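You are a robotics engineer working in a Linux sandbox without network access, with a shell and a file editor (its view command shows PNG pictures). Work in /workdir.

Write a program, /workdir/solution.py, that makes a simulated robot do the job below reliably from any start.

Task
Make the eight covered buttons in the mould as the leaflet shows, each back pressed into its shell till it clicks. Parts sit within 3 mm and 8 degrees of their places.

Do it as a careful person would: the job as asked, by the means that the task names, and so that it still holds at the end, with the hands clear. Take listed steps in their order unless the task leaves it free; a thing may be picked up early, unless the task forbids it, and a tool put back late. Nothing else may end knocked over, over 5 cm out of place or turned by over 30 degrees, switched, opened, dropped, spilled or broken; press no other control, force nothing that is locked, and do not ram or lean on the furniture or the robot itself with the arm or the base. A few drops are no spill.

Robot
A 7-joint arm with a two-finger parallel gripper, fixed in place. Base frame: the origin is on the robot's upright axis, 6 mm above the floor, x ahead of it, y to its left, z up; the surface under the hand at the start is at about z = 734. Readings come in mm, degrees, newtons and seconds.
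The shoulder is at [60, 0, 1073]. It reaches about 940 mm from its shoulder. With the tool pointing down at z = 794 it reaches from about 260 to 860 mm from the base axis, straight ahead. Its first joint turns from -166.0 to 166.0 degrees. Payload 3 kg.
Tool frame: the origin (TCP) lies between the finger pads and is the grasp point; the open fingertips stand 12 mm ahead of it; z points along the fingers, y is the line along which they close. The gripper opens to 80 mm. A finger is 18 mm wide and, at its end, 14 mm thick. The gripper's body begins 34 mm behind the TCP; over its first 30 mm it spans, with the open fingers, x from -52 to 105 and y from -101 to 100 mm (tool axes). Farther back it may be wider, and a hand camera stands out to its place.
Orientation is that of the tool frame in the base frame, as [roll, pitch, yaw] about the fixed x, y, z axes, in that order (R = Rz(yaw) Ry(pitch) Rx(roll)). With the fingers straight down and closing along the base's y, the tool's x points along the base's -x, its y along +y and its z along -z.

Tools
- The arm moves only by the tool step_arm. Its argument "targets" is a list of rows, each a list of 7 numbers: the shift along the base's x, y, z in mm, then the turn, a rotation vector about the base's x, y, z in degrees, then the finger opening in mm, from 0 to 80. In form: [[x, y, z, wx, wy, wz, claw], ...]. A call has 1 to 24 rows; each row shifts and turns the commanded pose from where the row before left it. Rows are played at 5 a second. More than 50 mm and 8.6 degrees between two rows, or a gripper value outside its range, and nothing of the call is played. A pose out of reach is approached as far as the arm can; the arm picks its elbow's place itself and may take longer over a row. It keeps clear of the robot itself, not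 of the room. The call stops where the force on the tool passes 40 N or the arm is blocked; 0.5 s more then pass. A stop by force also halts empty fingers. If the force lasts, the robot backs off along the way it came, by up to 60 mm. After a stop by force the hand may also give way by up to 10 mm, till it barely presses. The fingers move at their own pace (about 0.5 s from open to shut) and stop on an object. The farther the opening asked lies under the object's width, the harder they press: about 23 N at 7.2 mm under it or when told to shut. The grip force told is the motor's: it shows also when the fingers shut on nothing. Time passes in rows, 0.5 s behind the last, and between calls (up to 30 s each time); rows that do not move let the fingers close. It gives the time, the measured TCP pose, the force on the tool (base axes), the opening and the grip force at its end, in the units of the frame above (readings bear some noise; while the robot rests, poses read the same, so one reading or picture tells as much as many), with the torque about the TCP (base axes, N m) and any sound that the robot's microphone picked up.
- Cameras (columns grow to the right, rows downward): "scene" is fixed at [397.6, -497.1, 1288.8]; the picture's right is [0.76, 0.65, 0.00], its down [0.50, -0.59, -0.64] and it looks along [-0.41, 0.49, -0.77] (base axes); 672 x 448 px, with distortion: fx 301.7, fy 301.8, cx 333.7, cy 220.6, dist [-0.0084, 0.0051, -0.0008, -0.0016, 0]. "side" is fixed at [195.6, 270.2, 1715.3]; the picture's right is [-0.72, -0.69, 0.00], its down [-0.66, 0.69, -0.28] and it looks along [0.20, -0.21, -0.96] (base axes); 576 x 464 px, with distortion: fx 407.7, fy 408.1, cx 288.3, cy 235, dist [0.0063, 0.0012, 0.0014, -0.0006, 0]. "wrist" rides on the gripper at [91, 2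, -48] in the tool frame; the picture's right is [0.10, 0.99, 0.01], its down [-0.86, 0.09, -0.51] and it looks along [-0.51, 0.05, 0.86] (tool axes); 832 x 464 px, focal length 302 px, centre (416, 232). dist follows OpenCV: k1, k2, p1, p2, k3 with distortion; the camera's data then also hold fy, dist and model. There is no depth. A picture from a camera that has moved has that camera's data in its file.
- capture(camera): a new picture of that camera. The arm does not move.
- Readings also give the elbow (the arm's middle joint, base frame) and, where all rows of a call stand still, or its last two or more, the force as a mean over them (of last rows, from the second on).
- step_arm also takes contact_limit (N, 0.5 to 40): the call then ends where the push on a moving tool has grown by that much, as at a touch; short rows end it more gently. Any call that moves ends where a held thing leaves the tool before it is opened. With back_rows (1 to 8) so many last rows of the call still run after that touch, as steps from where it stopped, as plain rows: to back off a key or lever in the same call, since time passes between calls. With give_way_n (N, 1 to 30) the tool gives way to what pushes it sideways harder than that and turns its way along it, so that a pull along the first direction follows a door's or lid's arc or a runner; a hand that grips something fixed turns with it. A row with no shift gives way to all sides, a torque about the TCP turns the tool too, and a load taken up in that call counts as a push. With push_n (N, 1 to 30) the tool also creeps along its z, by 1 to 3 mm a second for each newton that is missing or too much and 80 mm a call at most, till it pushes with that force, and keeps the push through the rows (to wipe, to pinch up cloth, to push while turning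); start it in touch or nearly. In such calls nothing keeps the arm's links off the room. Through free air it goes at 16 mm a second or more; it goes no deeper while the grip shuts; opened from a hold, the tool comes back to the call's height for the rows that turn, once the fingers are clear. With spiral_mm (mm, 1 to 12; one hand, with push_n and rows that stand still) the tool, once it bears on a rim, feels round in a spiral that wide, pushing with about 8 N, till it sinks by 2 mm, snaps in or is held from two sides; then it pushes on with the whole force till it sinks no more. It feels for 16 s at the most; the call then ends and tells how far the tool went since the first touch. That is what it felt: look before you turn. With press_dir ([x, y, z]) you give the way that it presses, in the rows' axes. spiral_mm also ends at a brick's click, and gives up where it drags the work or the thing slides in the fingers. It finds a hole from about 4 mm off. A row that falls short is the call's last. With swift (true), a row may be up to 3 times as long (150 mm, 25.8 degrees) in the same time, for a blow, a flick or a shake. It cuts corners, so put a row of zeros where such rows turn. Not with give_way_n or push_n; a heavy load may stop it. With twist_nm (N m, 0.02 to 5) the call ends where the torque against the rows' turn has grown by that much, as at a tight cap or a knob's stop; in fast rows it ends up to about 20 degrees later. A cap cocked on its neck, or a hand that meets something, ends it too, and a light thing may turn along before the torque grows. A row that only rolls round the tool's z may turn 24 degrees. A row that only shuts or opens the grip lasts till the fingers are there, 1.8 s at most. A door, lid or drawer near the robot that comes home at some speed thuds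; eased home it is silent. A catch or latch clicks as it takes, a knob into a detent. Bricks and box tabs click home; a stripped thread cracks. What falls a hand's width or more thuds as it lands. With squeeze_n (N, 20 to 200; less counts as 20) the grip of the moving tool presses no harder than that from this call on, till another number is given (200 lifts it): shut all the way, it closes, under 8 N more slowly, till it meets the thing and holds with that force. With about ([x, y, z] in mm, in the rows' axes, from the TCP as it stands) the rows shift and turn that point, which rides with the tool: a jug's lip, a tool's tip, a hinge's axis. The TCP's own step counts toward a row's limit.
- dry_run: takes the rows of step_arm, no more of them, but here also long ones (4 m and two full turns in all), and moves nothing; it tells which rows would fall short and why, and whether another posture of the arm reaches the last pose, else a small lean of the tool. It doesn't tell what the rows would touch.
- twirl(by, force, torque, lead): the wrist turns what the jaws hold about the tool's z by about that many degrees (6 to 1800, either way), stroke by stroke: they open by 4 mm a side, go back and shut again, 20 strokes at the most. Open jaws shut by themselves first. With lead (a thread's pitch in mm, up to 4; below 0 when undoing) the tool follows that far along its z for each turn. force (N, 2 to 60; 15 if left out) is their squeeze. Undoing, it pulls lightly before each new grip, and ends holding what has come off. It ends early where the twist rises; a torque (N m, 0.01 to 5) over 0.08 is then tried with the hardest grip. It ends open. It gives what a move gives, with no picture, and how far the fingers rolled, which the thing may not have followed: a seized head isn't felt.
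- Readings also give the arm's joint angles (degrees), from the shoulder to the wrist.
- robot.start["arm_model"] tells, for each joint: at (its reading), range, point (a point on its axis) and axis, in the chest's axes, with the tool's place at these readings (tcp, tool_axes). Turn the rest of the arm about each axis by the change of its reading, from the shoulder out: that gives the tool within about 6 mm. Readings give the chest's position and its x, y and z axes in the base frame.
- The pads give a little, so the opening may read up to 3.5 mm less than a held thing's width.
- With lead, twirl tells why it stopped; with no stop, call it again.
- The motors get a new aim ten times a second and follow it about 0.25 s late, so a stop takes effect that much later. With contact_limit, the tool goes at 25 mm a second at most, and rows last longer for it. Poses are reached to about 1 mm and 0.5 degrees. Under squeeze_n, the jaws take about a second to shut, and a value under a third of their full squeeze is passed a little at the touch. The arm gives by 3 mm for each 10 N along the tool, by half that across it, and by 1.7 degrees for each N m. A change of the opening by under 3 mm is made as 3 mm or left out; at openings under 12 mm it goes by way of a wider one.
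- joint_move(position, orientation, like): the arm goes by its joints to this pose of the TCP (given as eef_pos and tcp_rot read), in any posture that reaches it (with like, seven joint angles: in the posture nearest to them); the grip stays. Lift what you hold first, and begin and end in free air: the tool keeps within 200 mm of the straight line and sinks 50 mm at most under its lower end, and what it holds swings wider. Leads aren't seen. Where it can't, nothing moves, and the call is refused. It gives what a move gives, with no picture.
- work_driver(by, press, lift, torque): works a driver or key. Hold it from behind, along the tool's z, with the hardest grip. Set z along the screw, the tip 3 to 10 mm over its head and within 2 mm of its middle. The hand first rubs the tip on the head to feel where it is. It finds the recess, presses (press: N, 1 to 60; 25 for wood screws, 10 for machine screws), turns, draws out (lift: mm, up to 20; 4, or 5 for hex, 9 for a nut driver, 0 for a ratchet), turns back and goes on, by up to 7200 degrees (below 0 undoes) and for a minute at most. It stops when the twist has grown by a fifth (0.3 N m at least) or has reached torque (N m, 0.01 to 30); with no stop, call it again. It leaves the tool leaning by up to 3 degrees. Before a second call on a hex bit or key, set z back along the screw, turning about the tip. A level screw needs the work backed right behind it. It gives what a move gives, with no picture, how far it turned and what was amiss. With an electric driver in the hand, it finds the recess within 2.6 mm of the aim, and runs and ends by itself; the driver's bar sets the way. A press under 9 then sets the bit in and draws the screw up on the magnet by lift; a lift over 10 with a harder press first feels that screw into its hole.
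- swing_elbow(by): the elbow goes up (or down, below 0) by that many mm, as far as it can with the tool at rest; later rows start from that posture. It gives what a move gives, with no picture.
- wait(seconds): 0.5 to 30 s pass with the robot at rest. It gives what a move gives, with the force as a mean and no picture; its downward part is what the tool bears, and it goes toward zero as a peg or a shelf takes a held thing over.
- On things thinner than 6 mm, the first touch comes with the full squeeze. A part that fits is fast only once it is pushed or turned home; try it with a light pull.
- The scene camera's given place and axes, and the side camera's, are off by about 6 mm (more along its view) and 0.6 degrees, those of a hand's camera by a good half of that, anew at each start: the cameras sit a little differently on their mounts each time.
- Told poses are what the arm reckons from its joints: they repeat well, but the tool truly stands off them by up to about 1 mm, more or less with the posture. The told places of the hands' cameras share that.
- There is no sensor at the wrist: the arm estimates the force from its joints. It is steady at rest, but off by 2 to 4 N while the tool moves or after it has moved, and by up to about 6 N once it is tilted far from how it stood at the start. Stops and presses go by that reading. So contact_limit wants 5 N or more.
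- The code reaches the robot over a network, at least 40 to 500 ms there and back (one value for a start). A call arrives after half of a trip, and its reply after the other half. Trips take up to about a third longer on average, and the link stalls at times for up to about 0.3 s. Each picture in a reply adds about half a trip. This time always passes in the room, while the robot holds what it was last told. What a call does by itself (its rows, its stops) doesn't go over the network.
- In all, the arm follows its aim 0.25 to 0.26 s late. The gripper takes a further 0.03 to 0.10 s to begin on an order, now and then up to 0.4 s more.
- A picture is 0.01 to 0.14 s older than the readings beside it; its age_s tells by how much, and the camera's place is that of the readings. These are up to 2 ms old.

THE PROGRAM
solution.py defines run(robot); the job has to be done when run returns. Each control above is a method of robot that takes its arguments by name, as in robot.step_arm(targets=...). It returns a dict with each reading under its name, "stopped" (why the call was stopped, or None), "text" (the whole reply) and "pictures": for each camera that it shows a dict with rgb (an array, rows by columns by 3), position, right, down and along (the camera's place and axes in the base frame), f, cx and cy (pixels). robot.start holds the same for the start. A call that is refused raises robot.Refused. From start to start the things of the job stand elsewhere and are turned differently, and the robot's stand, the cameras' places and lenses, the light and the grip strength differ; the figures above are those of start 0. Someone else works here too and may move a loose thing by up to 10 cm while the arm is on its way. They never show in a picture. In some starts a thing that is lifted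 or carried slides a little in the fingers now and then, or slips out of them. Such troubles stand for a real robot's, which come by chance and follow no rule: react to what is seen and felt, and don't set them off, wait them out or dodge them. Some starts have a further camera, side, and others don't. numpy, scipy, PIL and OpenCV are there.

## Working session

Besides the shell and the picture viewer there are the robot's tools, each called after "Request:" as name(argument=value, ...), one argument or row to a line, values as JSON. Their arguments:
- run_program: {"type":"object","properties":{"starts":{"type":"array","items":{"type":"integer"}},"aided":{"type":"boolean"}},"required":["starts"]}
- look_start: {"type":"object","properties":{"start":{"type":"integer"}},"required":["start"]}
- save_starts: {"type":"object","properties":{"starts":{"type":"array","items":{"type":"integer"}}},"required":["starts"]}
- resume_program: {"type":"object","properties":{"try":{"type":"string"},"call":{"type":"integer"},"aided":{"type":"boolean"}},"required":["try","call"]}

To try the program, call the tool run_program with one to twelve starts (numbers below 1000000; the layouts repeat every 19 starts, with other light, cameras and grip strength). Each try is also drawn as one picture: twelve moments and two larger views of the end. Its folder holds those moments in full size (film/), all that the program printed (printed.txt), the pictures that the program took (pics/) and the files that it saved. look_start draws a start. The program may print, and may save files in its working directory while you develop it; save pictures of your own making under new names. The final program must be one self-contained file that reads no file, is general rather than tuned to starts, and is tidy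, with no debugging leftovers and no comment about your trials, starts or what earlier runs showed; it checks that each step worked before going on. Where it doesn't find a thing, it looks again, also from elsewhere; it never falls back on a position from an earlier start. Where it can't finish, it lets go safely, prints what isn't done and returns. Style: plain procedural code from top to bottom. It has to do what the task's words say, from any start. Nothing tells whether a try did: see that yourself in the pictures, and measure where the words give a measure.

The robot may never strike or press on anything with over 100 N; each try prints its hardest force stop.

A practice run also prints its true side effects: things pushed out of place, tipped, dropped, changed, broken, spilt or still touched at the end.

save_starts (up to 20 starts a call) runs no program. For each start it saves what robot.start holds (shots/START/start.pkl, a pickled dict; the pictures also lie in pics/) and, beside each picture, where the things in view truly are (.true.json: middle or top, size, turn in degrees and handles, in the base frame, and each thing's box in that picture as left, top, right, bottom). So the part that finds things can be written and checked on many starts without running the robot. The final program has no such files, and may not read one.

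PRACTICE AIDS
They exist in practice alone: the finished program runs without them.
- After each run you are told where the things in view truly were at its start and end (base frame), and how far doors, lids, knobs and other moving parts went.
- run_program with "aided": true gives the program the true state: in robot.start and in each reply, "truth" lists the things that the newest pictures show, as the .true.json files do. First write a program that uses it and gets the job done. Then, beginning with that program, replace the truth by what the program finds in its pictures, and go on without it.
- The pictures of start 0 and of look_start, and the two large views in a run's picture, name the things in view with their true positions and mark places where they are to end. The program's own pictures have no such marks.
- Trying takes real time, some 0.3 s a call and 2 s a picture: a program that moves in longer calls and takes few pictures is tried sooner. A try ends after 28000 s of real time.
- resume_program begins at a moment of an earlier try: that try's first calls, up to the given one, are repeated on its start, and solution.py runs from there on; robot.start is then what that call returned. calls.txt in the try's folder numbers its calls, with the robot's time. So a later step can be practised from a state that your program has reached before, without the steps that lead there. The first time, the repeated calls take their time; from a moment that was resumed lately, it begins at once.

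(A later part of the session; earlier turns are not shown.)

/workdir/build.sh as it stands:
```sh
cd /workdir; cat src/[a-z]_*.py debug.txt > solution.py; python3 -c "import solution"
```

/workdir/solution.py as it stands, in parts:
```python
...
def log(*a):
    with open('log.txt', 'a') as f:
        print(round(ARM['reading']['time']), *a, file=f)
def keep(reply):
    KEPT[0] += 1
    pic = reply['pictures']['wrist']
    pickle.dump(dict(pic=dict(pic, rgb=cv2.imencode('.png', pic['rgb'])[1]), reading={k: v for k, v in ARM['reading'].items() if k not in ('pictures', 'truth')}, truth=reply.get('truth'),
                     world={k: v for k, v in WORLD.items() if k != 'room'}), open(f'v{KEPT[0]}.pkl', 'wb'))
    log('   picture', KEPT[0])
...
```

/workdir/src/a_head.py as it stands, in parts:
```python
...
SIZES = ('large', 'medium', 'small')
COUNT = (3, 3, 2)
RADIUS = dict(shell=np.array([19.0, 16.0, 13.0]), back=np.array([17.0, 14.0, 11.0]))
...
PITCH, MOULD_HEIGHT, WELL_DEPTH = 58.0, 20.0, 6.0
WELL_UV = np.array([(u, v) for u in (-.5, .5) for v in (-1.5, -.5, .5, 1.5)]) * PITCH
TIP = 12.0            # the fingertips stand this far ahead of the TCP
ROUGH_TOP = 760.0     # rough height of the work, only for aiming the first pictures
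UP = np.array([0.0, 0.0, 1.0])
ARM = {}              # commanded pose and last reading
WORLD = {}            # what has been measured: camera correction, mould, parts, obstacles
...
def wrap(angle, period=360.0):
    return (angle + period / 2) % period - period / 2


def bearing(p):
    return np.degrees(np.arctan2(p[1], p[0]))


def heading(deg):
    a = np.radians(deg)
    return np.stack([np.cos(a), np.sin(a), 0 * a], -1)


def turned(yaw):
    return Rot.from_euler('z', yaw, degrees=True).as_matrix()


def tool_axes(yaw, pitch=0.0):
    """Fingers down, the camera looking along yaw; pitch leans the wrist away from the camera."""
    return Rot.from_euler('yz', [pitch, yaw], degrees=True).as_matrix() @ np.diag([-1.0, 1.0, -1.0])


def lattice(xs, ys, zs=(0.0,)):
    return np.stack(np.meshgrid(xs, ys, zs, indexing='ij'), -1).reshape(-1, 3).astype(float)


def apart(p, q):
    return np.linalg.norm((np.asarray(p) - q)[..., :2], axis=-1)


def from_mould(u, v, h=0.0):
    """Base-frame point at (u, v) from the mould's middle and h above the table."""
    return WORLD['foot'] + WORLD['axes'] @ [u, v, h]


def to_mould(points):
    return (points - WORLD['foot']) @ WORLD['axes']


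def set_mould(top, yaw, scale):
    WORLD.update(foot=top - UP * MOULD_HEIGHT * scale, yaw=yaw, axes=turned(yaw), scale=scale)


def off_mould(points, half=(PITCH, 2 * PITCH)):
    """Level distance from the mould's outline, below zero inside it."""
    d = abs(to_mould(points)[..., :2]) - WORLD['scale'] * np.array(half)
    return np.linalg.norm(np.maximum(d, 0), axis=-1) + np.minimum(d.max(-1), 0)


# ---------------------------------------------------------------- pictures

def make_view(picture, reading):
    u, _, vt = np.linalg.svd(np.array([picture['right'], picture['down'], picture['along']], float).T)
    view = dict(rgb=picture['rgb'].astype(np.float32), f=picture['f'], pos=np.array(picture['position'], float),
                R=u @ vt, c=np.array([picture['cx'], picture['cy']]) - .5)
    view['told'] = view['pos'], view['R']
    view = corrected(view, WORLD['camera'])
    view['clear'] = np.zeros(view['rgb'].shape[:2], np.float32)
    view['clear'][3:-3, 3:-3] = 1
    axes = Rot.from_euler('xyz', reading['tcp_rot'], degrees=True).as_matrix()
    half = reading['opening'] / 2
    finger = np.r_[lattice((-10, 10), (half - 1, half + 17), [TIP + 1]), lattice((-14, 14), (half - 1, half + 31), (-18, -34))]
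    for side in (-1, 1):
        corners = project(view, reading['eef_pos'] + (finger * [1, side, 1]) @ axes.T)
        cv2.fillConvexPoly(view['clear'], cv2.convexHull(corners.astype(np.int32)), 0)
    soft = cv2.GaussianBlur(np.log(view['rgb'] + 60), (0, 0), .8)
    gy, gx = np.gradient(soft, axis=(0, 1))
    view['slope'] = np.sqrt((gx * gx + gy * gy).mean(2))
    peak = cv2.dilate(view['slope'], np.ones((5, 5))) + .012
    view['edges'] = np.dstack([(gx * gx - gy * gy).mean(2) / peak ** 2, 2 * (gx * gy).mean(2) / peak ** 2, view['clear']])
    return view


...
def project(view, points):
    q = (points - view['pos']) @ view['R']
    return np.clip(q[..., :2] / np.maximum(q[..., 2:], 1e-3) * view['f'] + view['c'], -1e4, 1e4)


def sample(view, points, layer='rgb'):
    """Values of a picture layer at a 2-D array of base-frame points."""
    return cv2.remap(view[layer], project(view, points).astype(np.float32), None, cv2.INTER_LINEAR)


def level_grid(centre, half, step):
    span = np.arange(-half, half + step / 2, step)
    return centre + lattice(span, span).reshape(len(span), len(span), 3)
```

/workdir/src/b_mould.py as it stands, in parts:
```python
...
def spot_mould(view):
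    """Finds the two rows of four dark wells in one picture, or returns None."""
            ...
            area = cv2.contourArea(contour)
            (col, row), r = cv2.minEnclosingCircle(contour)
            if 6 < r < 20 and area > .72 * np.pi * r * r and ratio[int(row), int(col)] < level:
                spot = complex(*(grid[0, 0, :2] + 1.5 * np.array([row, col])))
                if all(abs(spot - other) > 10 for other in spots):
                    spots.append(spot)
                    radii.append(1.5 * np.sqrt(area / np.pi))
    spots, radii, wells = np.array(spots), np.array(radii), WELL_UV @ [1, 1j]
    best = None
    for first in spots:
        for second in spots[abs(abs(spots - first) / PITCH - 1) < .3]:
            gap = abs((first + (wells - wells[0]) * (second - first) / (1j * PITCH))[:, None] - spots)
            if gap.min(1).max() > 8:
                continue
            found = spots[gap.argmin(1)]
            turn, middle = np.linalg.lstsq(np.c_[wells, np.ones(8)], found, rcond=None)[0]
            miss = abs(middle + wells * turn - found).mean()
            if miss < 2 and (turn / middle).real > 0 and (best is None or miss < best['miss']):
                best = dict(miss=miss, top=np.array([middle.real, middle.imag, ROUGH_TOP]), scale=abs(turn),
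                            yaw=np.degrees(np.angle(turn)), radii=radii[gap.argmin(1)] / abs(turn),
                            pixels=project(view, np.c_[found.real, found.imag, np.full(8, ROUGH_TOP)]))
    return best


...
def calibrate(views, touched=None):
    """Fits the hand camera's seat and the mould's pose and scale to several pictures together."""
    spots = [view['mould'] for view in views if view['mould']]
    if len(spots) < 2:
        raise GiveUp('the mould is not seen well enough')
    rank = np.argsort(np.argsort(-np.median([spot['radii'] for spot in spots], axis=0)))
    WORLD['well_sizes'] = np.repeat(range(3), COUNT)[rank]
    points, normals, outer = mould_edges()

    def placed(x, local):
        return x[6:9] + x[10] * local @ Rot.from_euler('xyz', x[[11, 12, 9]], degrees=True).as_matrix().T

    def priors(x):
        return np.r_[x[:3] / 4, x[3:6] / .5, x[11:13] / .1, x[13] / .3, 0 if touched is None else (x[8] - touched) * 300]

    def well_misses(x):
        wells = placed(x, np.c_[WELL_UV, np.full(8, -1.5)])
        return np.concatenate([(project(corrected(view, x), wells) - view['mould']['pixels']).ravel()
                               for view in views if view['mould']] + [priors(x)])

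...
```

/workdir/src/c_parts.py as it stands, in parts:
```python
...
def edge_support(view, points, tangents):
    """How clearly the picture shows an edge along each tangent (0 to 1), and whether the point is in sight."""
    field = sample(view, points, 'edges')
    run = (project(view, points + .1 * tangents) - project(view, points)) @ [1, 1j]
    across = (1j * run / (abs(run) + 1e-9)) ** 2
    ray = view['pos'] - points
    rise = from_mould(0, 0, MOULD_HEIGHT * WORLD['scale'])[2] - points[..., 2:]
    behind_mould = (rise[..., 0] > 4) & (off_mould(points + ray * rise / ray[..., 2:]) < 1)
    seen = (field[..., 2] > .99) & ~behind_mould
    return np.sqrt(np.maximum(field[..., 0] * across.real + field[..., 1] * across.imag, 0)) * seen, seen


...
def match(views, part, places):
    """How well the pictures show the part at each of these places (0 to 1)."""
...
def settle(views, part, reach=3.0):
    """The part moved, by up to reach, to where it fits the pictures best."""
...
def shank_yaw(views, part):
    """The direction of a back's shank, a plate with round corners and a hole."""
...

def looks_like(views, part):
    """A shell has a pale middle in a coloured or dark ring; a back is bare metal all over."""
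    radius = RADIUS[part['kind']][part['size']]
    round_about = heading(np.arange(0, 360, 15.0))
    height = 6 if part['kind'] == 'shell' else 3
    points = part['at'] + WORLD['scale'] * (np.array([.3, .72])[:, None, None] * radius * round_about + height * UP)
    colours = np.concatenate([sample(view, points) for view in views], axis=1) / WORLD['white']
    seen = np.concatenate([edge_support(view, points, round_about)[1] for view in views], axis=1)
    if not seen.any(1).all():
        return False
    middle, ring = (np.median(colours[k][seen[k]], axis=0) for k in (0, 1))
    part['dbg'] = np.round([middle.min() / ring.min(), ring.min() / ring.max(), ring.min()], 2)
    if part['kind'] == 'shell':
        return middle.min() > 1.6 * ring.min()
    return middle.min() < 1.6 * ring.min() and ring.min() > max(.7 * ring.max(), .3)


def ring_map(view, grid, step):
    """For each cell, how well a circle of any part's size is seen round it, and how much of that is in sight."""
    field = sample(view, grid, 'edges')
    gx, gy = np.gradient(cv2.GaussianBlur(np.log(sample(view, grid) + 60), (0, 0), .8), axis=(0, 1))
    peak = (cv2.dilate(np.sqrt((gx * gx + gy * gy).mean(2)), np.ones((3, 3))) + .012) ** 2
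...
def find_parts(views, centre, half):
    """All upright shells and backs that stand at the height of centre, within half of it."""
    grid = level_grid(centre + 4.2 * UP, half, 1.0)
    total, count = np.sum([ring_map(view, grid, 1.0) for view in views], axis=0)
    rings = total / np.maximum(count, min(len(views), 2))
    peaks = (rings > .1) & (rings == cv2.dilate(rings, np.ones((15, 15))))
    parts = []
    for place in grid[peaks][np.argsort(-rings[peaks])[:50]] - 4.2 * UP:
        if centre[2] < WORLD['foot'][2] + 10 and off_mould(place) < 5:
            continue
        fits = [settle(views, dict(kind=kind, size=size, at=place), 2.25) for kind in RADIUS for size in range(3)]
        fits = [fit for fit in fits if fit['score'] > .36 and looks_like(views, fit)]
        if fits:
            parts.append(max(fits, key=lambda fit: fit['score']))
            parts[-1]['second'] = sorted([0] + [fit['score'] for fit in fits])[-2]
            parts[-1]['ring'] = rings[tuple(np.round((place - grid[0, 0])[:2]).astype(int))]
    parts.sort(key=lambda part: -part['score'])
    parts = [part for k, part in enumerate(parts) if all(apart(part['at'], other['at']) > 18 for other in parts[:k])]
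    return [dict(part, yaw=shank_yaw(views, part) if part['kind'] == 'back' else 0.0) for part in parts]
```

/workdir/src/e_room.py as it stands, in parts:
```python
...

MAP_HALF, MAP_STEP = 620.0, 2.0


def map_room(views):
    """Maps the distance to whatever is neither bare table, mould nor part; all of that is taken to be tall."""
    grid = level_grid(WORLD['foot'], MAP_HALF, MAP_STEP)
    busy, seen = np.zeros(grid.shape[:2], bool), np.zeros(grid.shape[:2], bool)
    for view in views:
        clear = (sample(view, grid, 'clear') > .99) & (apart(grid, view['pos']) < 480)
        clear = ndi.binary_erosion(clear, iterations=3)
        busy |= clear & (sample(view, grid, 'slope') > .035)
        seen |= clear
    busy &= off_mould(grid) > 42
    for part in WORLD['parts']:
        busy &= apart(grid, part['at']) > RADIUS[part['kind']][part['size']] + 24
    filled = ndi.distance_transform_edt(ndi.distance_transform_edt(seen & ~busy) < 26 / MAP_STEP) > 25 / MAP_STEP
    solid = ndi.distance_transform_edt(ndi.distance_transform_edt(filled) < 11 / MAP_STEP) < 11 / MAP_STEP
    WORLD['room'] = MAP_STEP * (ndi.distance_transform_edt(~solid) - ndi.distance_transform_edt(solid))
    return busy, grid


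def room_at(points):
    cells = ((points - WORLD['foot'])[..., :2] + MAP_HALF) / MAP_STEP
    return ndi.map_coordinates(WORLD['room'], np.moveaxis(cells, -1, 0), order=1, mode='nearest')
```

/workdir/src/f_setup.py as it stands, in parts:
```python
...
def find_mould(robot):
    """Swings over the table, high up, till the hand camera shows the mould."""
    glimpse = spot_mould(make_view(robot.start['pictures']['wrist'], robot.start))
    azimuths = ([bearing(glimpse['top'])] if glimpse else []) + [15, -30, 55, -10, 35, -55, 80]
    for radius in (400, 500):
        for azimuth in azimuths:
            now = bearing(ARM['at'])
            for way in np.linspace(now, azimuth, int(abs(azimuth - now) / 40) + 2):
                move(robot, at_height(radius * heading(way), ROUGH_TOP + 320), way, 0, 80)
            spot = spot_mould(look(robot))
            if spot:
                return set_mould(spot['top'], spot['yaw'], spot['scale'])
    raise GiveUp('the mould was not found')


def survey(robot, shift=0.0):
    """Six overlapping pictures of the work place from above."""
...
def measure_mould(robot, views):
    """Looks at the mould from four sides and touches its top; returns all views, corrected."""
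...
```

View /workdir/pics/t.png

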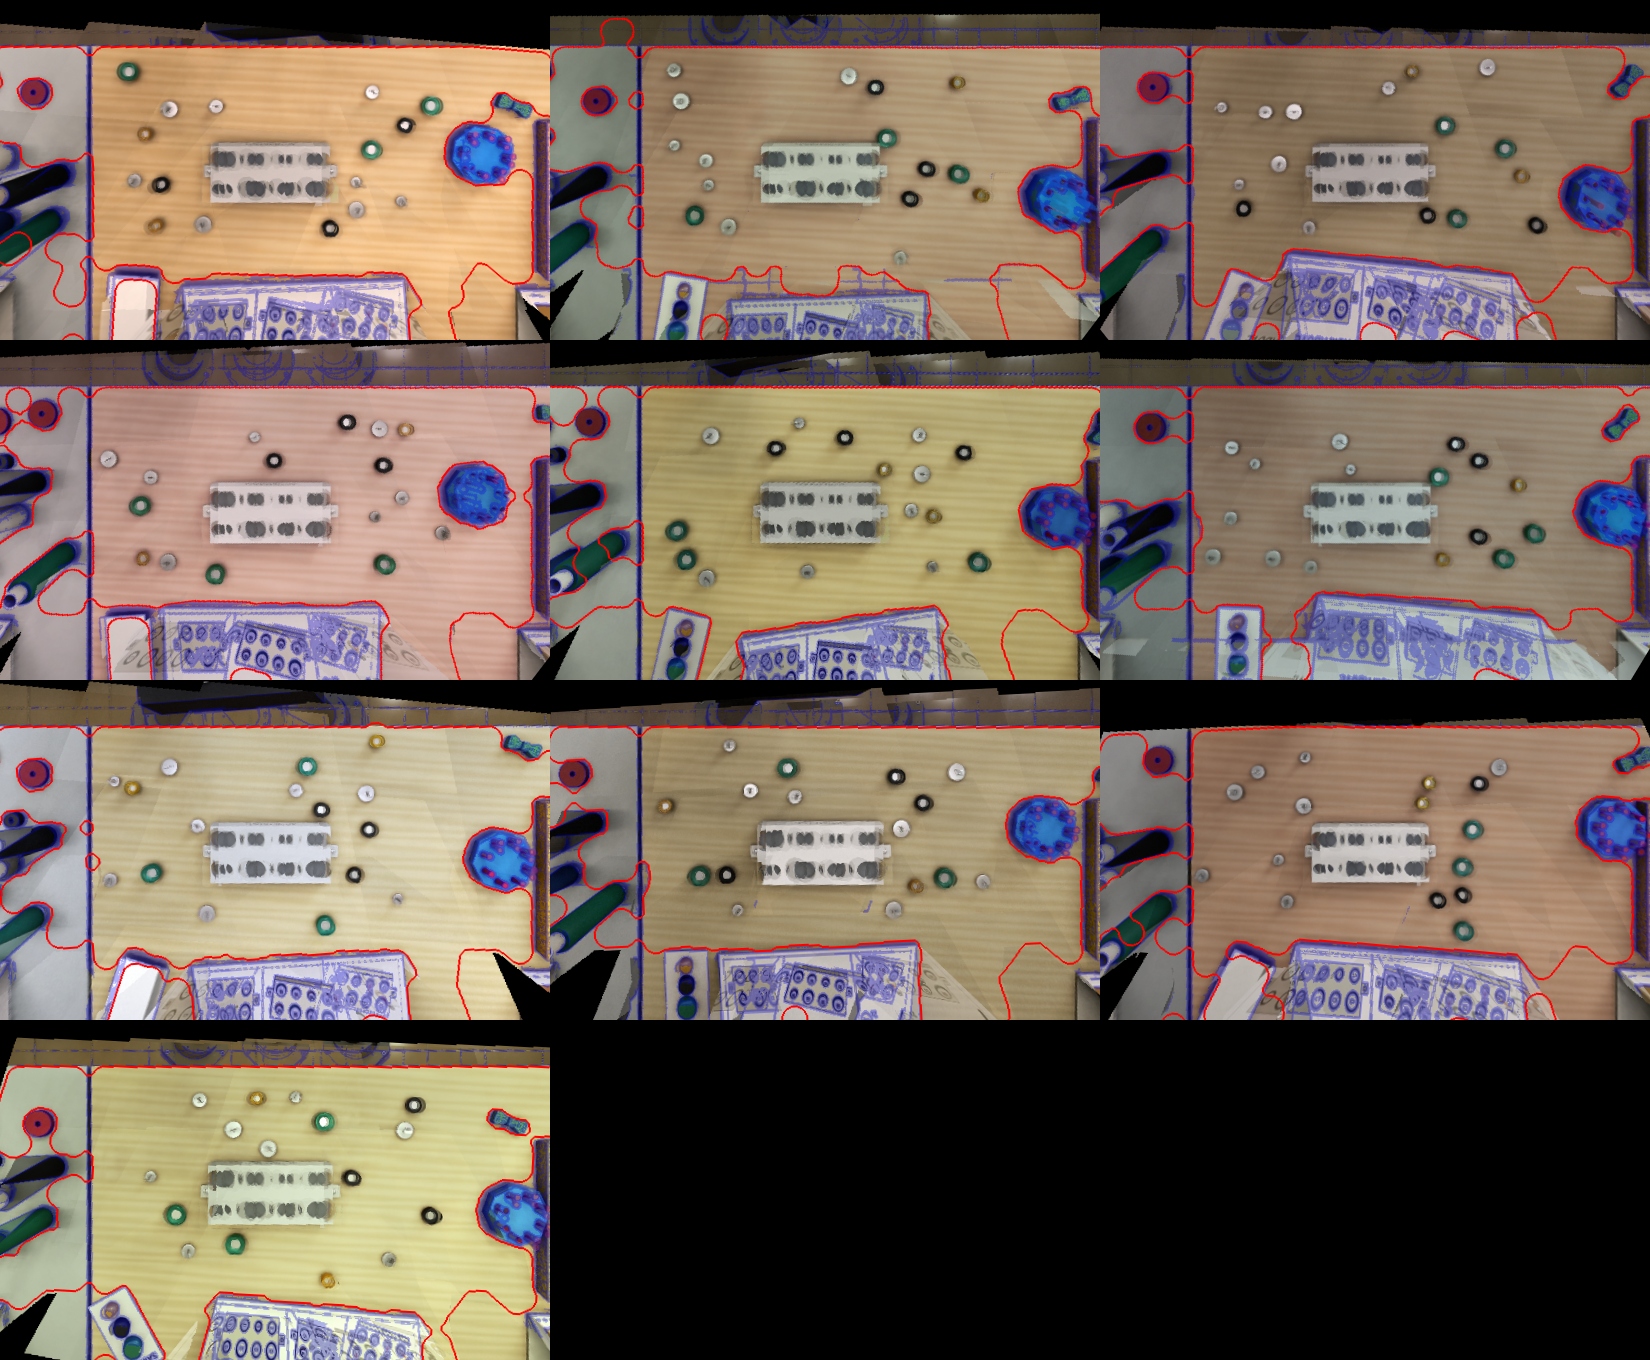

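```bash
cd /workdir; cat > rep.py <<'E'
def rep(f,*pairs):
    s=open('/workdir/src/'+f).read()
    for a,b in zip(pairs[::2],pairs[1::2]):
        assert s.count(a)==1,(f,s.count(a),a)
        s=s.replace(a,b)
    open('/workdir/src/'+f,'w').write(s)
def repdef(f,name,new):
    import re
    s=open('/workdir/src/'+f).read()
    i=s.index('def '+name+'('); m=re.search(r'\n\n\n',s[i:]); j=i+m.start()+1 if m else len(s)
    new=new.strip('\n')
    s=s[:i]+new+'\n'+s[j:] if new else s[:i-2]+s[j:]
    open('/workdir/src/'+f,'w').write(s)
E
python3 - <<'E'
from rep import *
rep('a_head.py',"""    for side in (-1, 1):
        corners = project(view, reading['eef_pos'] + (finger * [1, side, 1]) @ axes.T)
""","""    for piece in (finger, finger * [1, -1, 1], lattice((-30, 30), (-100, 100), (-32, -45))):
        corners = project(view, reading['eef_pos'] + piece @ axes.T)
""","""# ---------------------------------------------------------------- pictures
""","""def behind_mould(view, points, margin=1.0):
    ray = view['pos'] - points
    rise = WORLD['foot'][2] + MOULD_HEIGHT * WORLD['scale'] - points[..., 2:]
    return (rise[..., 0] > 4) & (off_mould(points + ray * rise / ray[..., 2:]) < margin)


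def well_floor(well):
    return from_mould(*WORLD['scale'] * np.r_[WELL_UV[well], MOULD_HEIGHT - WELL_DEPTH])


# ---------------------------------------------------------------- pictures
""")
rep('b_mould.py',"""    best = None
    for first in spots:
        for second in spots[abs(abs(spots - first) / PITCH - 1) < .3]:
            gap = abs((first + (wells - wells[0]) * (second - first) / (1j * PITCH))[:, None] - spots)
            if gap.min(1).max() > 8:
                continue
            found = spots[gap.argmin(1)]
            turn, middle = np.linalg.lstsq(np.c_[wells, np.ones(8)], found, rcond=None)[0]
            miss = abs(middle + wells * turn - found).mean()
            if miss < 2 and (turn / middle).real > 0 and (best is None or miss < best['miss']):
                best = dict(miss=miss, top=np.array([middle.real, middle.imag, ROUGH_TOP]), scale=abs(turn),
                            yaw=np.degrees(np.angle(turn)), radii=radii[gap.argmin(1)] / abs(turn),
                            pixels=project(view, np.c_[found.real, found.imag, np.full(8, ROUGH_TOP)]))
    return best
""","""    guesses = [first + (wells - wells[k]) * (second - first) / (1j * PITCH)
               for first in spots for second in spots[abs(abs(spots - first) / PITCH - 1) < .3] for k in (0, 2, 5)]
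    fits = []
    for guess in guesses:
        gap = abs(guess[:, None] - spots)
        hit, found = gap.min(1) < 8, spots[gap.argmin(1)]
        if hit.sum() >= 6 and hit.reshape(2, 4).any(0).all():
            turn, middle = np.linalg.lstsq(np.c_[wells, np.ones(8)][hit], found[hit], rcond=None)[0]
            miss = abs(middle + wells * turn - found)[hit].mean()
            if miss < 2 and (turn / middle).real > 0:
                fits.append(dict(score=hit.sum() - miss, top=np.array([middle.real, middle.imag, ROUGH_TOP]), hit=hit,
                                 scale=abs(turn), yaw=np.degrees(np.angle(turn)), radii=radii[gap.argmin(1)] / abs(turn),
                                 pixels=project(view, np.c_[found.real, found.imag, np.full(8, ROUGH_TOP)])))
    return max(fits, key=lambda fit: fit['score'], default=None)
""","""    rank = np.argsort(np.argsort(-np.median([spot['radii'] for spot in spots], axis=0)))
    WORLD['well_sizes'] = np.repeat(range(3), COUNT)[rank]
""","""    radii = np.ma.median(np.ma.array([spot['radii'] for spot in spots], mask=[~spot['hit'] for spot in spots]), axis=0)
    WORLD['well_sizes'] = np.repeat(range(3), COUNT)[np.argsort(np.argsort(-radii.filled(radii.mean())))]
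""","""view['mould']['pixels']).ravel()""","""view['mould']['pixels'])[view['mould']['hit']].ravel()""")
rep('c_parts.py',"""    ray = view['pos'] - points
    rise = from_mould(0, 0, MOULD_HEIGHT * WORLD['scale'])[2] - points[..., 2:]
    behind_mould = (rise[..., 0] > 4) & (off_mould(points + ray * rise / ray[..., 2:]) < 1)
    seen = (field[..., 2] > .99) & ~behind_mould
""","""    seen = (field[..., 2] > .99) & ~behind_mould(view, points)
""")
repdef('c_parts.py','looks_like','''
def looks_like(views, part):
    """A shell has a pale middle in a coloured or dark ring, a back is bare metal, and a part on the table has table round it."""
    radius = RADIUS[part['kind']][part['size']]
    height = 6 if part['kind'] == 'shell' else 3
    circle = heading(np.arange(0, 360, 15.0))
    points = part['at'] + WORLD['scale'] * np.array([.3 * radius * circle + height * UP, .72 * radius * circle + height * UP,
                                                     (radius + 9) * circle])
    colours = np.concatenate([sample(view, points) for view in views], axis=1) + 1
    seen = np.concatenate([edge_support(view, points, circle)[1] for view in views], axis=1)
    if not seen.any(1).all():
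        return False
    middle, ring = (np.median(colours[k][seen[k]], axis=0) / WORLD['white'] for k in (0, 1))
    to_table, to_white = (np.log(colours[2][seen[2]] / WORLD[name]).std(1) for name in ('table', 'white'))
    part['dbg'] = np.round([middle.min() / ring.min(), ring.min() / ring.max(), ring.min(), (to_table < to_white).mean()], 2)
    if off_mould(part['at']) > 40 and (to_table < to_white).mean() < .4:
        return False
    if part['kind'] == 'shell':
        return middle.min() > 1.6 * ring.min()
    return middle.min() < 1.3 * ring.min() and ring.min() > max(.8 * ring.max(), .3)
''')
rep('c_parts.py',"""        if centre[2] < WORLD['foot'][2] + 10 and off_mould(place) < 5:
""","""        if centre[2] < WORLD['foot'][2] + 10 and off_mould_and_tabs(place) < 4:
""")
rep('a_head.py',"""def behind_mould(""","""def off_mould_and_tabs(points):
    return np.minimum(off_mould(points), off_mould(points, (11, 2 * PITCH + 15)))


def behind_mould(""")
rep('e_room.py',"(apart(grid, view['pos']) < 480)\n","(apart(grid, view['pos']) < 480)\n",
"        busy |= clear & (sample(view, grid, 'slope') > .035)\n","        busy |= clear & (sample(view, grid, 'slope') > .035) & ~behind_mould(view, grid, 8)\n",
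"off_mould(grid) > 42","off_mould_and_tabs(grid) > 20")
E
cat > src/d_arm.py <<'E'


# ---------------------------------------------------------------- the arm

def take_reading(reading):
    """Makes the measured pose the commanded one, as the robot does after a stop."""
    ARM.update(reading=reading, at=np.array(reading['eef_pos'], float),
               axes=Rot.from_euler('xyz', reading['tcp_rot'], degrees=True).as_matrix())


def wrist_yaw(at, yaw):
    """The yaw, unwound so that it lies in the wrist's range at that place."""
    return bearing(at) + 45 + wrap(yaw - bearing(at) - 45)


def hand_pose():
    """The commanded pose as [x, y, z, yaw, pitch]."""
    return np.r_[ARM['at'], bearing(ARM['axes'][:, 1]) - 90, np.degrees(np.arcsin(ARM['axes'][2, 0]))]


def poses_along(corners, step, turn):
    """Poses on the straight legs between these, at most step mm and turn degrees apart."""
    corners = [np.r_[pose[:3], wrist_yaw(pose, pose[3]), pose[4]] for pose in corners]
    poses = []
    for a, b in zip(corners, corners[1:]):
        count = int(np.ceil(max(1, np.linalg.norm(b[:3] - a[:3]) / step - .05, np.linalg.norm(b[3:] - a[3:]) / turn)))
        poses += list(np.linspace(a, b, count + 1)[1:])
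    return poses


def rows_through(corners, step, turn):
    """Rows that lead from the commanded pose through these poses, and where they end."""
    at, axes, rows = ARM['at'], ARM['axes'], []
    for pose in poses_along([hand_pose(), *corners], step, turn):
        shift = np.round(pose[:3] - at, 1)
        twist = np.round(Rot.from_matrix(tool_axes(*pose[3:]) @ axes.T).as_rotvec(degrees=True), 1)
        rows.append([*shift.tolist(), *twist.tolist(), ARM['claw']])
        at, axes = at + shift, Rot.from_rotvec(twist, degrees=True).as_matrix() @ axes
    return rows, at, axes


def move(robot, to=None, yaw=None, pitch=None, claw=None, step=40.0, rest=0, **options):
    """A straight move of the TCP in rows of at most step mm; what isn't given stays as it is."""
    now = hand_pose()
    pose = np.r_[now[:3] if to is None else to, now[3] if yaw is None else yaw, now[4] if pitch is None else pitch]
    if claw is not None:
        ARM['claw'] = round(float(claw), 1)
    rows, ARM['at'], ARM['axes'] = rows_through([pose], step, 8.0)
    rows += [[0.0] * 6 + [ARM['claw']]] * rest
    for first in range(0, len(rows), 24):
        ARM['reading'] = reading = robot.step_arm(targets=rows[first:first + 24], **options)
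        log('   move', np.round(pose, 1), ARM['claw'], 'e', np.round(reading['eef_pos'] - pose[:3], 1) if first + 24 >= len(rows) else '', reading['wrist_force'], reading['opening'], reading.get('heard', ''), 'STOP ' + reading['stopped'] if reading['stopped'] else '')
        if reading['stopped']:
            take_reading(reading)
            break
    return reading


def in_reach(robot, corners):
    return 'would fall short' not in robot.dry_run(targets=rows_through(corners, 200.0, 60.0)[0][:24])['text']


def at_height(place, z):
    return np.r_[place[:2], z]


def press_down(robot, lowest, force):
    """Creeps down till the hand pushes with that force, a click is heard or lowest is reached."""
    free = move(robot, rest=2)['wrist_force'][2]
    while True:
        reading = move(robot, at_height(ARM['at'], max(ARM['at'][2] - 2, lowest)), step=1.0, rest=2)
        push, clicked = reading['wrist_force'][2] - free, any(word in str(reading.get('heard')) for word in ('snap', 'click'))
        if clicked or push > force or reading['stopped'] or ARM['at'][2] < lowest + .2:
            return dict(z=reading['eef_pos'][2], push=push, clicked=clicked)


def look(robot):
    reply = robot.capture(camera='wrist')
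    keep(reply)
    return make_view(reply['pictures']['wrist'], ARM['reading'])
E
python3 - <<'E'
from rep import *
rep('e_room.py',"    return busy, grid\n","","MAP_HALF, MAP_STEP = 620.0, 2.0\n","""MAP_HALF, MAP_STEP = 620.0, 2.0
HOVER = 68.0          # the TCP's height over the table between places
BODY = np.r_[lattice((-36, 36), np.linspace(-103, 103, 11), (-34, -110)), lattice([0], (-103, 103), (-34, -110)),
             lattice((-52, 60, 80, 100, 122), (-30, 0, 30), (-34, -70))]
""")
open('src/e_room.py','a').write('''

def body_at(pose):
    return pose[:3] + BODY @ tool_axes(*pose[3:]).T


def hovering(place, yaw, pitch=0.0):
    return np.r_[place[:2], WORLD['foot'][2] + HOVER, yaw, pitch]


def route(goal):
    """The poses on the way to goal: straight if there is room, else turning the hand in front of the mould."""
    start = hand_pose()
    room = [room_at(body_at(pose)).min() for pose in [start] + poses_along([start, goal], 15.0, 8.0)]
    if min(room) >= min(20, room[0], room[-1]) - 1:
        return [goal]
    hub = from_mould(-40, 0)
    return [hovering(hub, start[3]), hovering(hub, goal[3]), goal]


def travel(robot, goal, claw=None):
    """Goes to goal; False if the arm was stopped on the way."""
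    return not any(move(robot, pose[:3], *pose[3:], claw)['stopped'] for pose in route(goal))


def rise(robot):
    return move(robot, at_height(ARM['at'], WORLD['foot'][2] + HOVER), step=20.0)


def plan_grasp(robot, part):
    """The reachable grasp with most room. It is direct if the part can go into the mould as it is then held."""
    shell, radius = part['kind'] == 'shell', WORLD['scale'] * RADIUS[part['kind']][part['size']]
    others = [other for other in WORLD['parts'] if 10 < apart(other['at'], part['at']) < 90]
    grasps = []
    for skew, pitch, shift in lattice(np.arange(0, 360, 5), (0, -10, 12, 22, 32), (0, -3, 3)):
        yaw, off_flats = part['yaw'] + skew, 0 if shell else abs(wrap(skew, 180))
        twist = abs(wrap(yaw - bearing(part['at']) - 45))
        direct = pitch == 0 and shift == 0 and off_flats <= 15
        width = 2 * radius + 8 if shell else 12 + min(off_flats / 4, 9)
        depth = TIP * np.cos(np.radians(pitch)) + 9 * abs(np.sin(np.radians(pitch)))
        lift = 4.8 if not shell else 4.5 if pitch == 0 else 2.5
        pose = np.r_[part['at'] + shift * heading(yaw) + (depth + lift) * UP, yaw, pitch]
        fingers = pose[:3] + lattice((-9.5, 0, 9.5), np.linspace(-1, 1, 15) * (width / 2 + 17)) @ turned(yaw).T
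        gaps = [apart(fingers, other['at']).min() - WORLD['scale'] * RADIUS[other['kind']][other['size']] for other in others]
        gap = min(gaps + [20, off_mould_and_tabs(fingers).min() if to_mould(part['at'])[2] < 10 else 20])
        body = body_at(pose)
        room = room_at(body).min()
        if twist > 152 or (to_mould(body)[:, 2] < np.where(off_mould(body) < 10, 44, 18)).any():
            continue
        cost = 10 * max(4 - gap, 0) ** 2 + .3 * max(10 - gap, 0) + .1 * max(12 - room, 0) ** 2 + .05 * max(40 - room, 0)
        cost += .03 * off_flats ** 2 if direct else 25 + 10 * np.sin(np.radians(2 * off_flats))
        cost += .5 * abs(pitch) + 3 * abs(shift) + .02 * twist + 6 * (off_mould(part['at'] - (radius + 15) * heading(yaw)) < 0)
        grasps.append(dict(pose=pose, width=width, direct=direct, cost=cost, gap=gap, room=room))
    grasps.sort(key=lambda grasp: grasp['cost'])
    while grasps:
        pose = grasps[0]['pose']
        beyond = pose + np.r_[8 * heading(bearing(pose)), 0, 0]
        if in_reach(robot, route(hovering(pose, *pose[3:])) + [pose, beyond]):
            log('plan', {k: np.round(v, 1) if k != 'direct' else v for k, v in grasps[0].items()})
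            return grasps[0]
        log('   unreachable', pose)
        grasps = [grasp for grasp in grasps if grasp['pose'][4] != pose[4] or abs(wrap(grasp['pose'][3] - pose[3])) > 16]
    return None
''')
rep('f_setup.py',"""            spot = spot_mould(look(robot))
            if spot:
                return set_mould(spot['top'], spot['yaw'], spot['scale'])
""","""            view = look(robot)
            spot = spot_mould(view)
            if spot:
                set_mould(spot['top'], spot['yaw'], spot['scale'])
                return view
""")
open('src/f_setup.py','a').write('''

def take_stock(views):
    """Lists the loose parts and maps the room round them."""
    for name, patch in (('white', level_grid(from_mould(0, 0, MOULD_HEIGHT), 6, 1.0)), ('table', level_grid(from_mould(-140, 0), 70, 5.0))):
        WORLD[name] = np.median(np.concatenate([sample(view, patch)[sample(view, patch, 'clear') > .99] for view in views]), axis=0)
    WORLD['parts'] = find_parts(views, WORLD['foot'], 460)
    for part in WORLD['parts']:
        log('stock', part['kind'], part['size'], part['at'], to_mould(part['at']).round(), part['yaw'], round(part['score'], 2), part['dbg'])
    map_room(views)
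''')
E
cat > src/g_work.py <<'E'


# ---------------------------------------------------------------- the work

def name_of(part):
    return f"{SIZES[part['size']]} {part['kind']}"


def forget(place, reach=14.0):
    WORLD['parts'] = [part for part in WORLD['parts'] if apart(part['at'], place) > reach]


def note(parts):
    for part in parts:
        forget(part['at'])
        WORLD['parts'].append(part)


def holding(part):
    return ARM['reading']['opening'] > ARM['claw'] + (3.0 if part['kind'] == 'shell' else 1.2)


def approach(robot, part):
    """Hovers over the part and looks till place and grasp agree. Returns both, or None if it has gone."""
    views = []
    for _ in range(4):
        grasp = plan_grasp(robot, part)
        if not grasp:
            break
        hover = hovering(grasp['pose'], *grasp['pose'][3:])
        if views and apart(hover[:3], ARM['at']) < 6 and abs(wrap(hover[3:] - hand_pose()[3:])).max() < 21:
            return part, grasp
        travel(robot, hover, grasp['width'])
        views.append(look(robot))
        near = find_parts(views[-1:], part['at'], 75)
        log('near', [(name_of(p), p['at'], p['yaw'], round(p['score'], 2), round(p['second'], 2), p['dbg']) for p in near])
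        same = [other for other in near if name_of(other) == name_of(part) and apart(other['at'], part['at']) < 14]
        note([other for other in near if all(apart(other['at'], known['at']) > 14 for known in WORLD['parts'])] + same)
        if not same:
            forget(part['at'])
            note([other for other in near if apart(other['at'], part['at']) < 14])
            return None
        part = same[0]
    forget(part['at'])
    return None


def pick(robot, part, grasp):
    """Grips and lifts the part; False if the fingers did not get it."""
    at = grasp['pose'][:3]
    move(robot, at + 18 * UP, *grasp['pose'][3:], grasp['width'], step=16.0)
    if not move(robot, at, step=3.0, rest=1, contact_limit=9)['stopped']:
        move(robot, claw=2 * WORLD['scale'] * RADIUS['shell'][part['size']] - 11 if part['kind'] == 'shell' else 0)
        part['hang'] = ARM['axes'].T @ (part['at'] - ARM['reading']['eef_pos']) * [1, 0, 1]
        if holding(part):
            forget(part['at'])
            rise(robot)
            return holding(part)
        move(robot, claw=grasp['width'])
    rise(robot)
    return False


def in_hand(robot, part):
    """Where the held part's foot hangs from the TCP, in base axes, and whether that is where it was gripped."""
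    views, tcp = [look(robot)], np.array(ARM['reading']['eef_pos'])
    expected = tcp + ARM['axes'] @ part['hang']
    fit = dict(part, at=expected)
    for half, step in ((8, .8), (.8, .2)):
        span = np.arange(-half, half + step / 2, step)
        places = fit['at'] + lattice(span, span[abs(span) < 1.7], span) @ ARM['axes'].T
        score = match(views, fit, places)
        fit = dict(fit, at=places[score.argmax()], score=score.max())
    level = settle(views, dict(part, at=expected))
    log('in hand', name_of(part), 'free', ARM['axes'].T @ (fit['at'] - expected), round(fit['score'], 2), 'level', ARM['axes'].T @ (level['at'] - expected), round(level['score'], 2))
    if apart(level['at'], expected) < 1.5 and level['score'] > max(.4, fit['score'] - .08):
        return expected - tcp, True
    return fit['at'] - tcp, False


def set_aside(robot, part, width):
    """Stands the held part on a roomy spot of the table, where it can be gripped afresh."""
    spots = WORLD['foot'] + lattice(np.arange(-200, 101, 10), np.arange(-260, 261, 10)) @ WORLD['axes'].T
    free = [off_mould_and_tabs(spots), room_at(spots) - 85, 220 - abs(apart(spots, 0 * UP) - 530)]
    free = np.min(free + [apart(spots, other['at']) - 20 for other in WORLD['parts']], axis=0)
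    now = hand_pose()
    for spot in spots[np.argsort(apart(spots, now[:3]) / 100 - np.minimum(free, 50))[:60:4]]:
        hover = hovering(spot, now[3] + bearing(spot) - bearing(now), now[4])
        down = at_height(spot, spot[2] - (ARM['axes'] @ part['hang'])[2])
        if in_reach(robot, route(hover) + [np.r_[down, hover[3:]]]):
            break
    if travel(robot, hover) and holding(part):
        move(robot, down + 10 * UP, step=15.0)
        press_down(robot, down[2], 4)
        note([dict(part, at=at_height(spot + ARM['axes'] @ part['hang'], spot[2]), yaw=hover[3])])
        move(robot, claw=width)
        rise(robot)


def bring(robot, kind, size, place, yaw):
    """Fetches a part and holds it level over place. Returns it with the TCP's offset to its foot, or None."""
    wanted = [part for part in WORLD['parts'] if (part['kind'], part['size']) == (kind, size)]
    if not wanted:
        take_stock(survey(robot))
        rise(robot)
        return None
    found = approach(robot, max(wanted, key=lambda part: part['score']))
    if not found or not pick(robot, *found):
        return None
    part, grasp = found
    if grasp['direct'] and (kind == 'shell' or ARM['reading']['opening'] < 4.8):
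        if travel(robot, hovering(place, yaw)) and holding(part):
            hang, unmoved = in_hand(robot, part)
            if unmoved:
                return part, hang
            part['hang'] = ARM['axes'].T @ hang
    if holding(part):
        set_aside(robot, part, grasp['width'])
    else:
        log('LOST')
        look(robot)
    return None


def seen_in_well(views, kind, well):
    """Whether the pictures show a shell, or a back with its shank along the mould, at home in this well."""
    home = well_floor(well) + (kind == 'back') * 7 * WORLD['scale'] * UP
    fit = settle(views, dict(kind=kind, size=WORLD['well_sizes'][well], at=home), 6.0)
    skew = wrap(shank_yaw(views, fit) - WORLD['yaw'] - 90, 180) if kind == 'back' else 0
    like = looks_like(views, fit)
    log('in well', kind, well, fit['at'] - home, round(fit['score'], 2), skew, like, fit.get('dbg'))
    return apart(fit['at'], home) < 1.6 and fit['score'] > .4 and abs(skew) < 8 and like


def seat_shell(robot, well):
    home = well_floor(well)
    held = bring(robot, 'shell', WORLD['well_sizes'][well], home, WORLD['yaw'] + 45)
    if not held:
        return False
    part, hang = held
    lowest = at_height(home - hang, home[2] + WELL_DEPTH * WORLD['scale'] + TIP + 1)
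    move(robot, lowest + 6 * UP, step=10.0)
    move(robot, lowest, step=1.0, rest=1)
    move(robot, claw=2 * WORLD['scale'] * RADIUS['shell'][part['size']] + 6)
    rise(robot)
    return seen_in_well([look(robot)], 'shell', well)


def seat_back(robot, well):
    home = well_floor(well) + 7 * WORLD['scale'] * UP
    held = bring(robot, 'back', WORLD['well_sizes'][well], home, WORLD['yaw'] + 90)
    if not held:
        return False
    part, hang = held
    move(robot, home - hang + 6 * UP, step=8.0)
    press = press_down(robot, (home - hang)[2] - 14, 27)
    log('press', press, (home - hang)[2])
    move(robot, at_height(ARM['at'], press['z']), step=3.0)
    if not press['clicked']:
        rise(robot)
        set_aside(robot, part, 14)
        return False
    move(robot, claw=14)
    rise(robot)
    seen_in_well([look(robot)], 'back', well)
    return True
E
cat > src/z_run.py <<'E'


def run(robot):
    take_reading(robot.start)
    ARM['claw'] = 80.0
    WORLD.update(camera=np.zeros(6))
    views = measure_mould(robot, [find_mould(robot)] + survey(robot))
    take_stock(views[1:7])
    rise(robot)
    for kind, seat in (('shell', seat_shell), ('back', seat_back)):
        for well in np.argsort(WORLD['well_sizes'], kind='stable'):
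            log('=====', kind, well)
            if not any(seat(robot, well) for _ in range(6)):
                print('failed', kind, well)
                return
    move(robot, from_mould(20, 0, 130), WORLD['yaw'], 0, 80)
    look(robot)
E
sh build.sh
```

```text
(no output)
```

Request:
run_program(
  starts=[105,106,107],
  aided=true,
)

```text
start 105: the program ran to its end; ended at 232 s after 161 calls; force stops 0; side effects: none; picture: runs/009_start105/film.png
truly, at the start (base frame, mm): large button shell middle [163.0, 487.0, 753.0], turned -16.0 degrees; medium button shell middle [192.0, 757.0, 753.0], turned -100.0 degrees; large button shell middle [131.0, 695.0, 753.0], turned -56.0 degrees; small button shell middle [182.0, 571.0, 753.0], turned -73.0 degrees; medium button shell middle [336.0, 644.0, 753.0], turned -17.0 degrees; small button shell middle [275.0, 783.0, 753.0], turned -70.0 degrees; medium button shell middle [235.0, 539.0, 753.0], turned -63.0 degrees; large button shell middle [109.0, 559.0, 753.0], turned -65.0 degrees; large button back middle [240.0, 396.0, 755.0], turned -72.0 degrees; medium button back middle [314.0, 395.0, 755.0], turned 27.0 degrees; large button back middle [346.0, 272.0, 755.0], turned 179.0 degrees; small button back middle [458.0, 318.0, 755.0], turned 61.0 degrees; medium button back middle [533.0, 401.0, 755.0], turned 153.0 degrees; small button back middle [473.0, 231.0, 755.0], turned -112.0 degrees; medium button back middle [622.0, 353.0, 755.0], turned 98.0 degrees; large button back middle [591.0, 434.0, 755.0], turned -24.0 degrees
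truly, at the end (base frame, mm): large button shell middle [367.0, 338.0, 753.0], turned -151.0 degrees; medium button shell middle [192.0, 757.0, 753.0], turned -100.0 degrees; large button shell middle [275.0, 457.0, 753.0], turned -84.0 degrees; small button shell middle [182.0, 571.0, 753.0], turned -73.0 degrees; medium button shell middle [336.0, 644.0, 753.0], turned -17.0 degrees; small button shell middle [275.0, 783.0, 753.0], turned -70.0 degrees; medium button shell middle [235.0, 539.0, 753.0], turned -63.0 degrees; large button shell middle [242.0, 633.0, 753.0], turned 162.0 degrees; large button back middle [240.0, 396.0, 755.0], turned -72.0 degrees; medium button back middle [314.0, 395.0, 755.0], turned 27.0 degrees; large button back middle [346.0, 272.0, 755.0], turned 179.0 degrees; small button back middle [458.0, 318.0, 755.0], turned 61.0 degrees; medium button back middle [533.0, 401.0, 755.0], turned 153.0 degrees; small button back middle [473.0, 231.0, 755.0], turned -112.0 degrees; medium button back middle [622.0, 353.0, 755.0], turned 98.0 degrees; large button back middle [591.0, 434.0, 755.0], turned -24.0 degrees
failed shell 0

start 106: the program ran to its end; ended at 190 s after 132 calls; force stops 0; side effects: none; picture: runs/009_start106/film.png
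truly, at the start (base frame, mm): large button shell middle [401.0, 374.0, 754.0], turned -53.0 degrees; medium button shell middle [632.0, 625.0, 754.0], turned -69.0 degrees; large button shell middle [401.0, 496.0, 754.0], turned -59.0 degrees; small button shell middle [515.0, 566.0, 754.0], turned -66.0 degrees; medium button shell middle [650.0, 446.0, 754.0], turned 66.0 degrees; small button shell middle [468.0, 103.0, 754.0], turned -144.0 degrees; medium button shell middle [607.0, 503.0, 754.0], turned -96.0 degrees; large button shell middle [483.0, 436.0, 754.0], turned -164.0 degrees; large button back middle [655.0, -21.0, 755.0], turned 93.0 degrees; medium button back middle [653.0, 119.0, 755.0], turned -154.0 degrees; large button back middle [466.0, 193.0, 755.0], turned -85.0 degrees; small button back middle [440.0, 31.0, 755.0], turned -18.0 degrees; medium button back middle [568.0, 58.0, 755.0], turned -87.0 degrees; small button back middle [448.0, 577.0, 755.0], turned 53.0 degrees; medium button back middle [749.0, 154.0, 755.0], turned -50.0 degrees; large button back middle [760.0, 105.0, 755.0], turned 85.0 degrees
truly, at the end (base frame, mm): large button shell middle [411.0, 290.0, 754.0], turned -56.0 degrees; medium button shell middle [632.0, 625.0, 754.0], turned -69.0 degrees; large button shell middle [440.0, 420.0, 754.0], turned -114.0 degrees; small button shell middle [515.0, 566.0, 754.0], turned -66.0 degrees; medium button shell middle [650.0, 446.0, 754.0], turned 66.0 degrees; small button shell middle [468.0, 103.0, 754.0], turned -144.0 degrees; medium button shell middle [607.0, 503.0, 754.0], turned -96.0 degrees; large button shell middle [508.0, 479.0, 754.0], turned -176.0 degrees; large button back middle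 [655.0, -21.0, 755.0], turned 93.0 degrees; medium button back middle [653.0, 119.0, 755.0], turned -154.0 degrees; large button back middle [466.0, 193.0, 755.0], turned -85.0 degrees; small button back middle [440.0, 31.0, 755.0], turned -18.0 degrees; medium button back middle [568.0, 58.0, 755.0], turned -87.0 degrees; small button back middle [448.0, 577.0, 755.0], turned 53.0 degrees; medium button back middle [749.0, 154.0, 755.0], turned -50.0 degrees; large button back middle [760.0, 105.0, 755.0], turned 85.0 degrees
failed shell 0

start 107: the program ran to its end; ended at 237 s after 138 calls; force stops 1, the hardest at 40 N; side effects: none; picture: runs/009_start107/film.png
truly, at the start (base frame, mm): large button shell middle [425.0, 75.0, 754.0], turned -120.0 degrees; medium button shell middle [660.0, -32.0, 754.0], turned -142.0 degrees; large button shell middle [550.0, -96.0, 754.0], turned -87.0 degrees; small button shell middle [489.0, 17.0, 754.0], turned -127.0 degrees; medium button shell middle [206.0, -453.0, 754.0], turned -115.0 degrees; small button shell middle [205.0, -334.0, 754.0], turned 34.0 degrees; medium button shell middle [328.0, -404.0, 754.0], turned -151.0 degrees; large button shell middle [437.0, -443.0, 754.0], turned -93.0 degrees; large button back middle [242.0, -294.0, 756.0], turned -126.0 degrees; medium button back middle [365.0, -1.0, 756.0], turned -93.0 degrees; large button back middle [621.0, -124.0, 756.0], turned 116.0 degrees; small button back middle [137.0, -344.0, 756.0], turned -3.0 degrees; medium button back middle [608.0, 27.0, 756.0], turned -67.0 degrees; small button back middle [323.0, -545.0, 756.0], turned -105.0 degrees; medium button back middle [437.0, -75.0, 756.0],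 turned -139.0 degrees; large button back middle [496.0, -349.0, 756.0], turned -63.0 degrees
truly, at the end (base frame, mm): large button shell middle [351.0, -299.0, 769.0], turned 110.0 degrees; medium button shell middle [660.0, -32.0, 754.0], turned -142.0 degrees; large button shell middle [351.0, -299.0, 787.0], turned -115.0 degrees; small button shell middle [489.0, 17.0, 754.0], turned -127.0 degrees; medium button shell middle [206.0, -453.0, 754.0], turned -115.0 degrees; small button shell middle [205.0, -334.0, 754.0], turned 34.0 degrees; medium button shell middle [328.0, -404.0, 754.0], turned -151.0 degrees; large button shell middle [351.0, -299.0, 778.0], turned -47.0 degrees; large button back middle [242.0, -294.0, 756.0], turned -126.0 degrees; medium button back middle [365.0, -1.0, 756.0], turned -93.0 degrees; large button back middle [621.0, -124.0, 756.0], turned 116.0 degrees; small button back middle [137.0, -344.0, 756.0], turned -3.0 degrees; medium button back middle [608.0, 27.0, 756.0], turned -67.0 degrees; small button back middle [323.0, -545.0, 756.0], turned -105.0 degrees; medium button back middle [437.0, -75.0, 756.0], turned -139.0 degrees; large button back middle [496.0, -349.0, 756.0], turned -63.0 degrees
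failed shell 0
```

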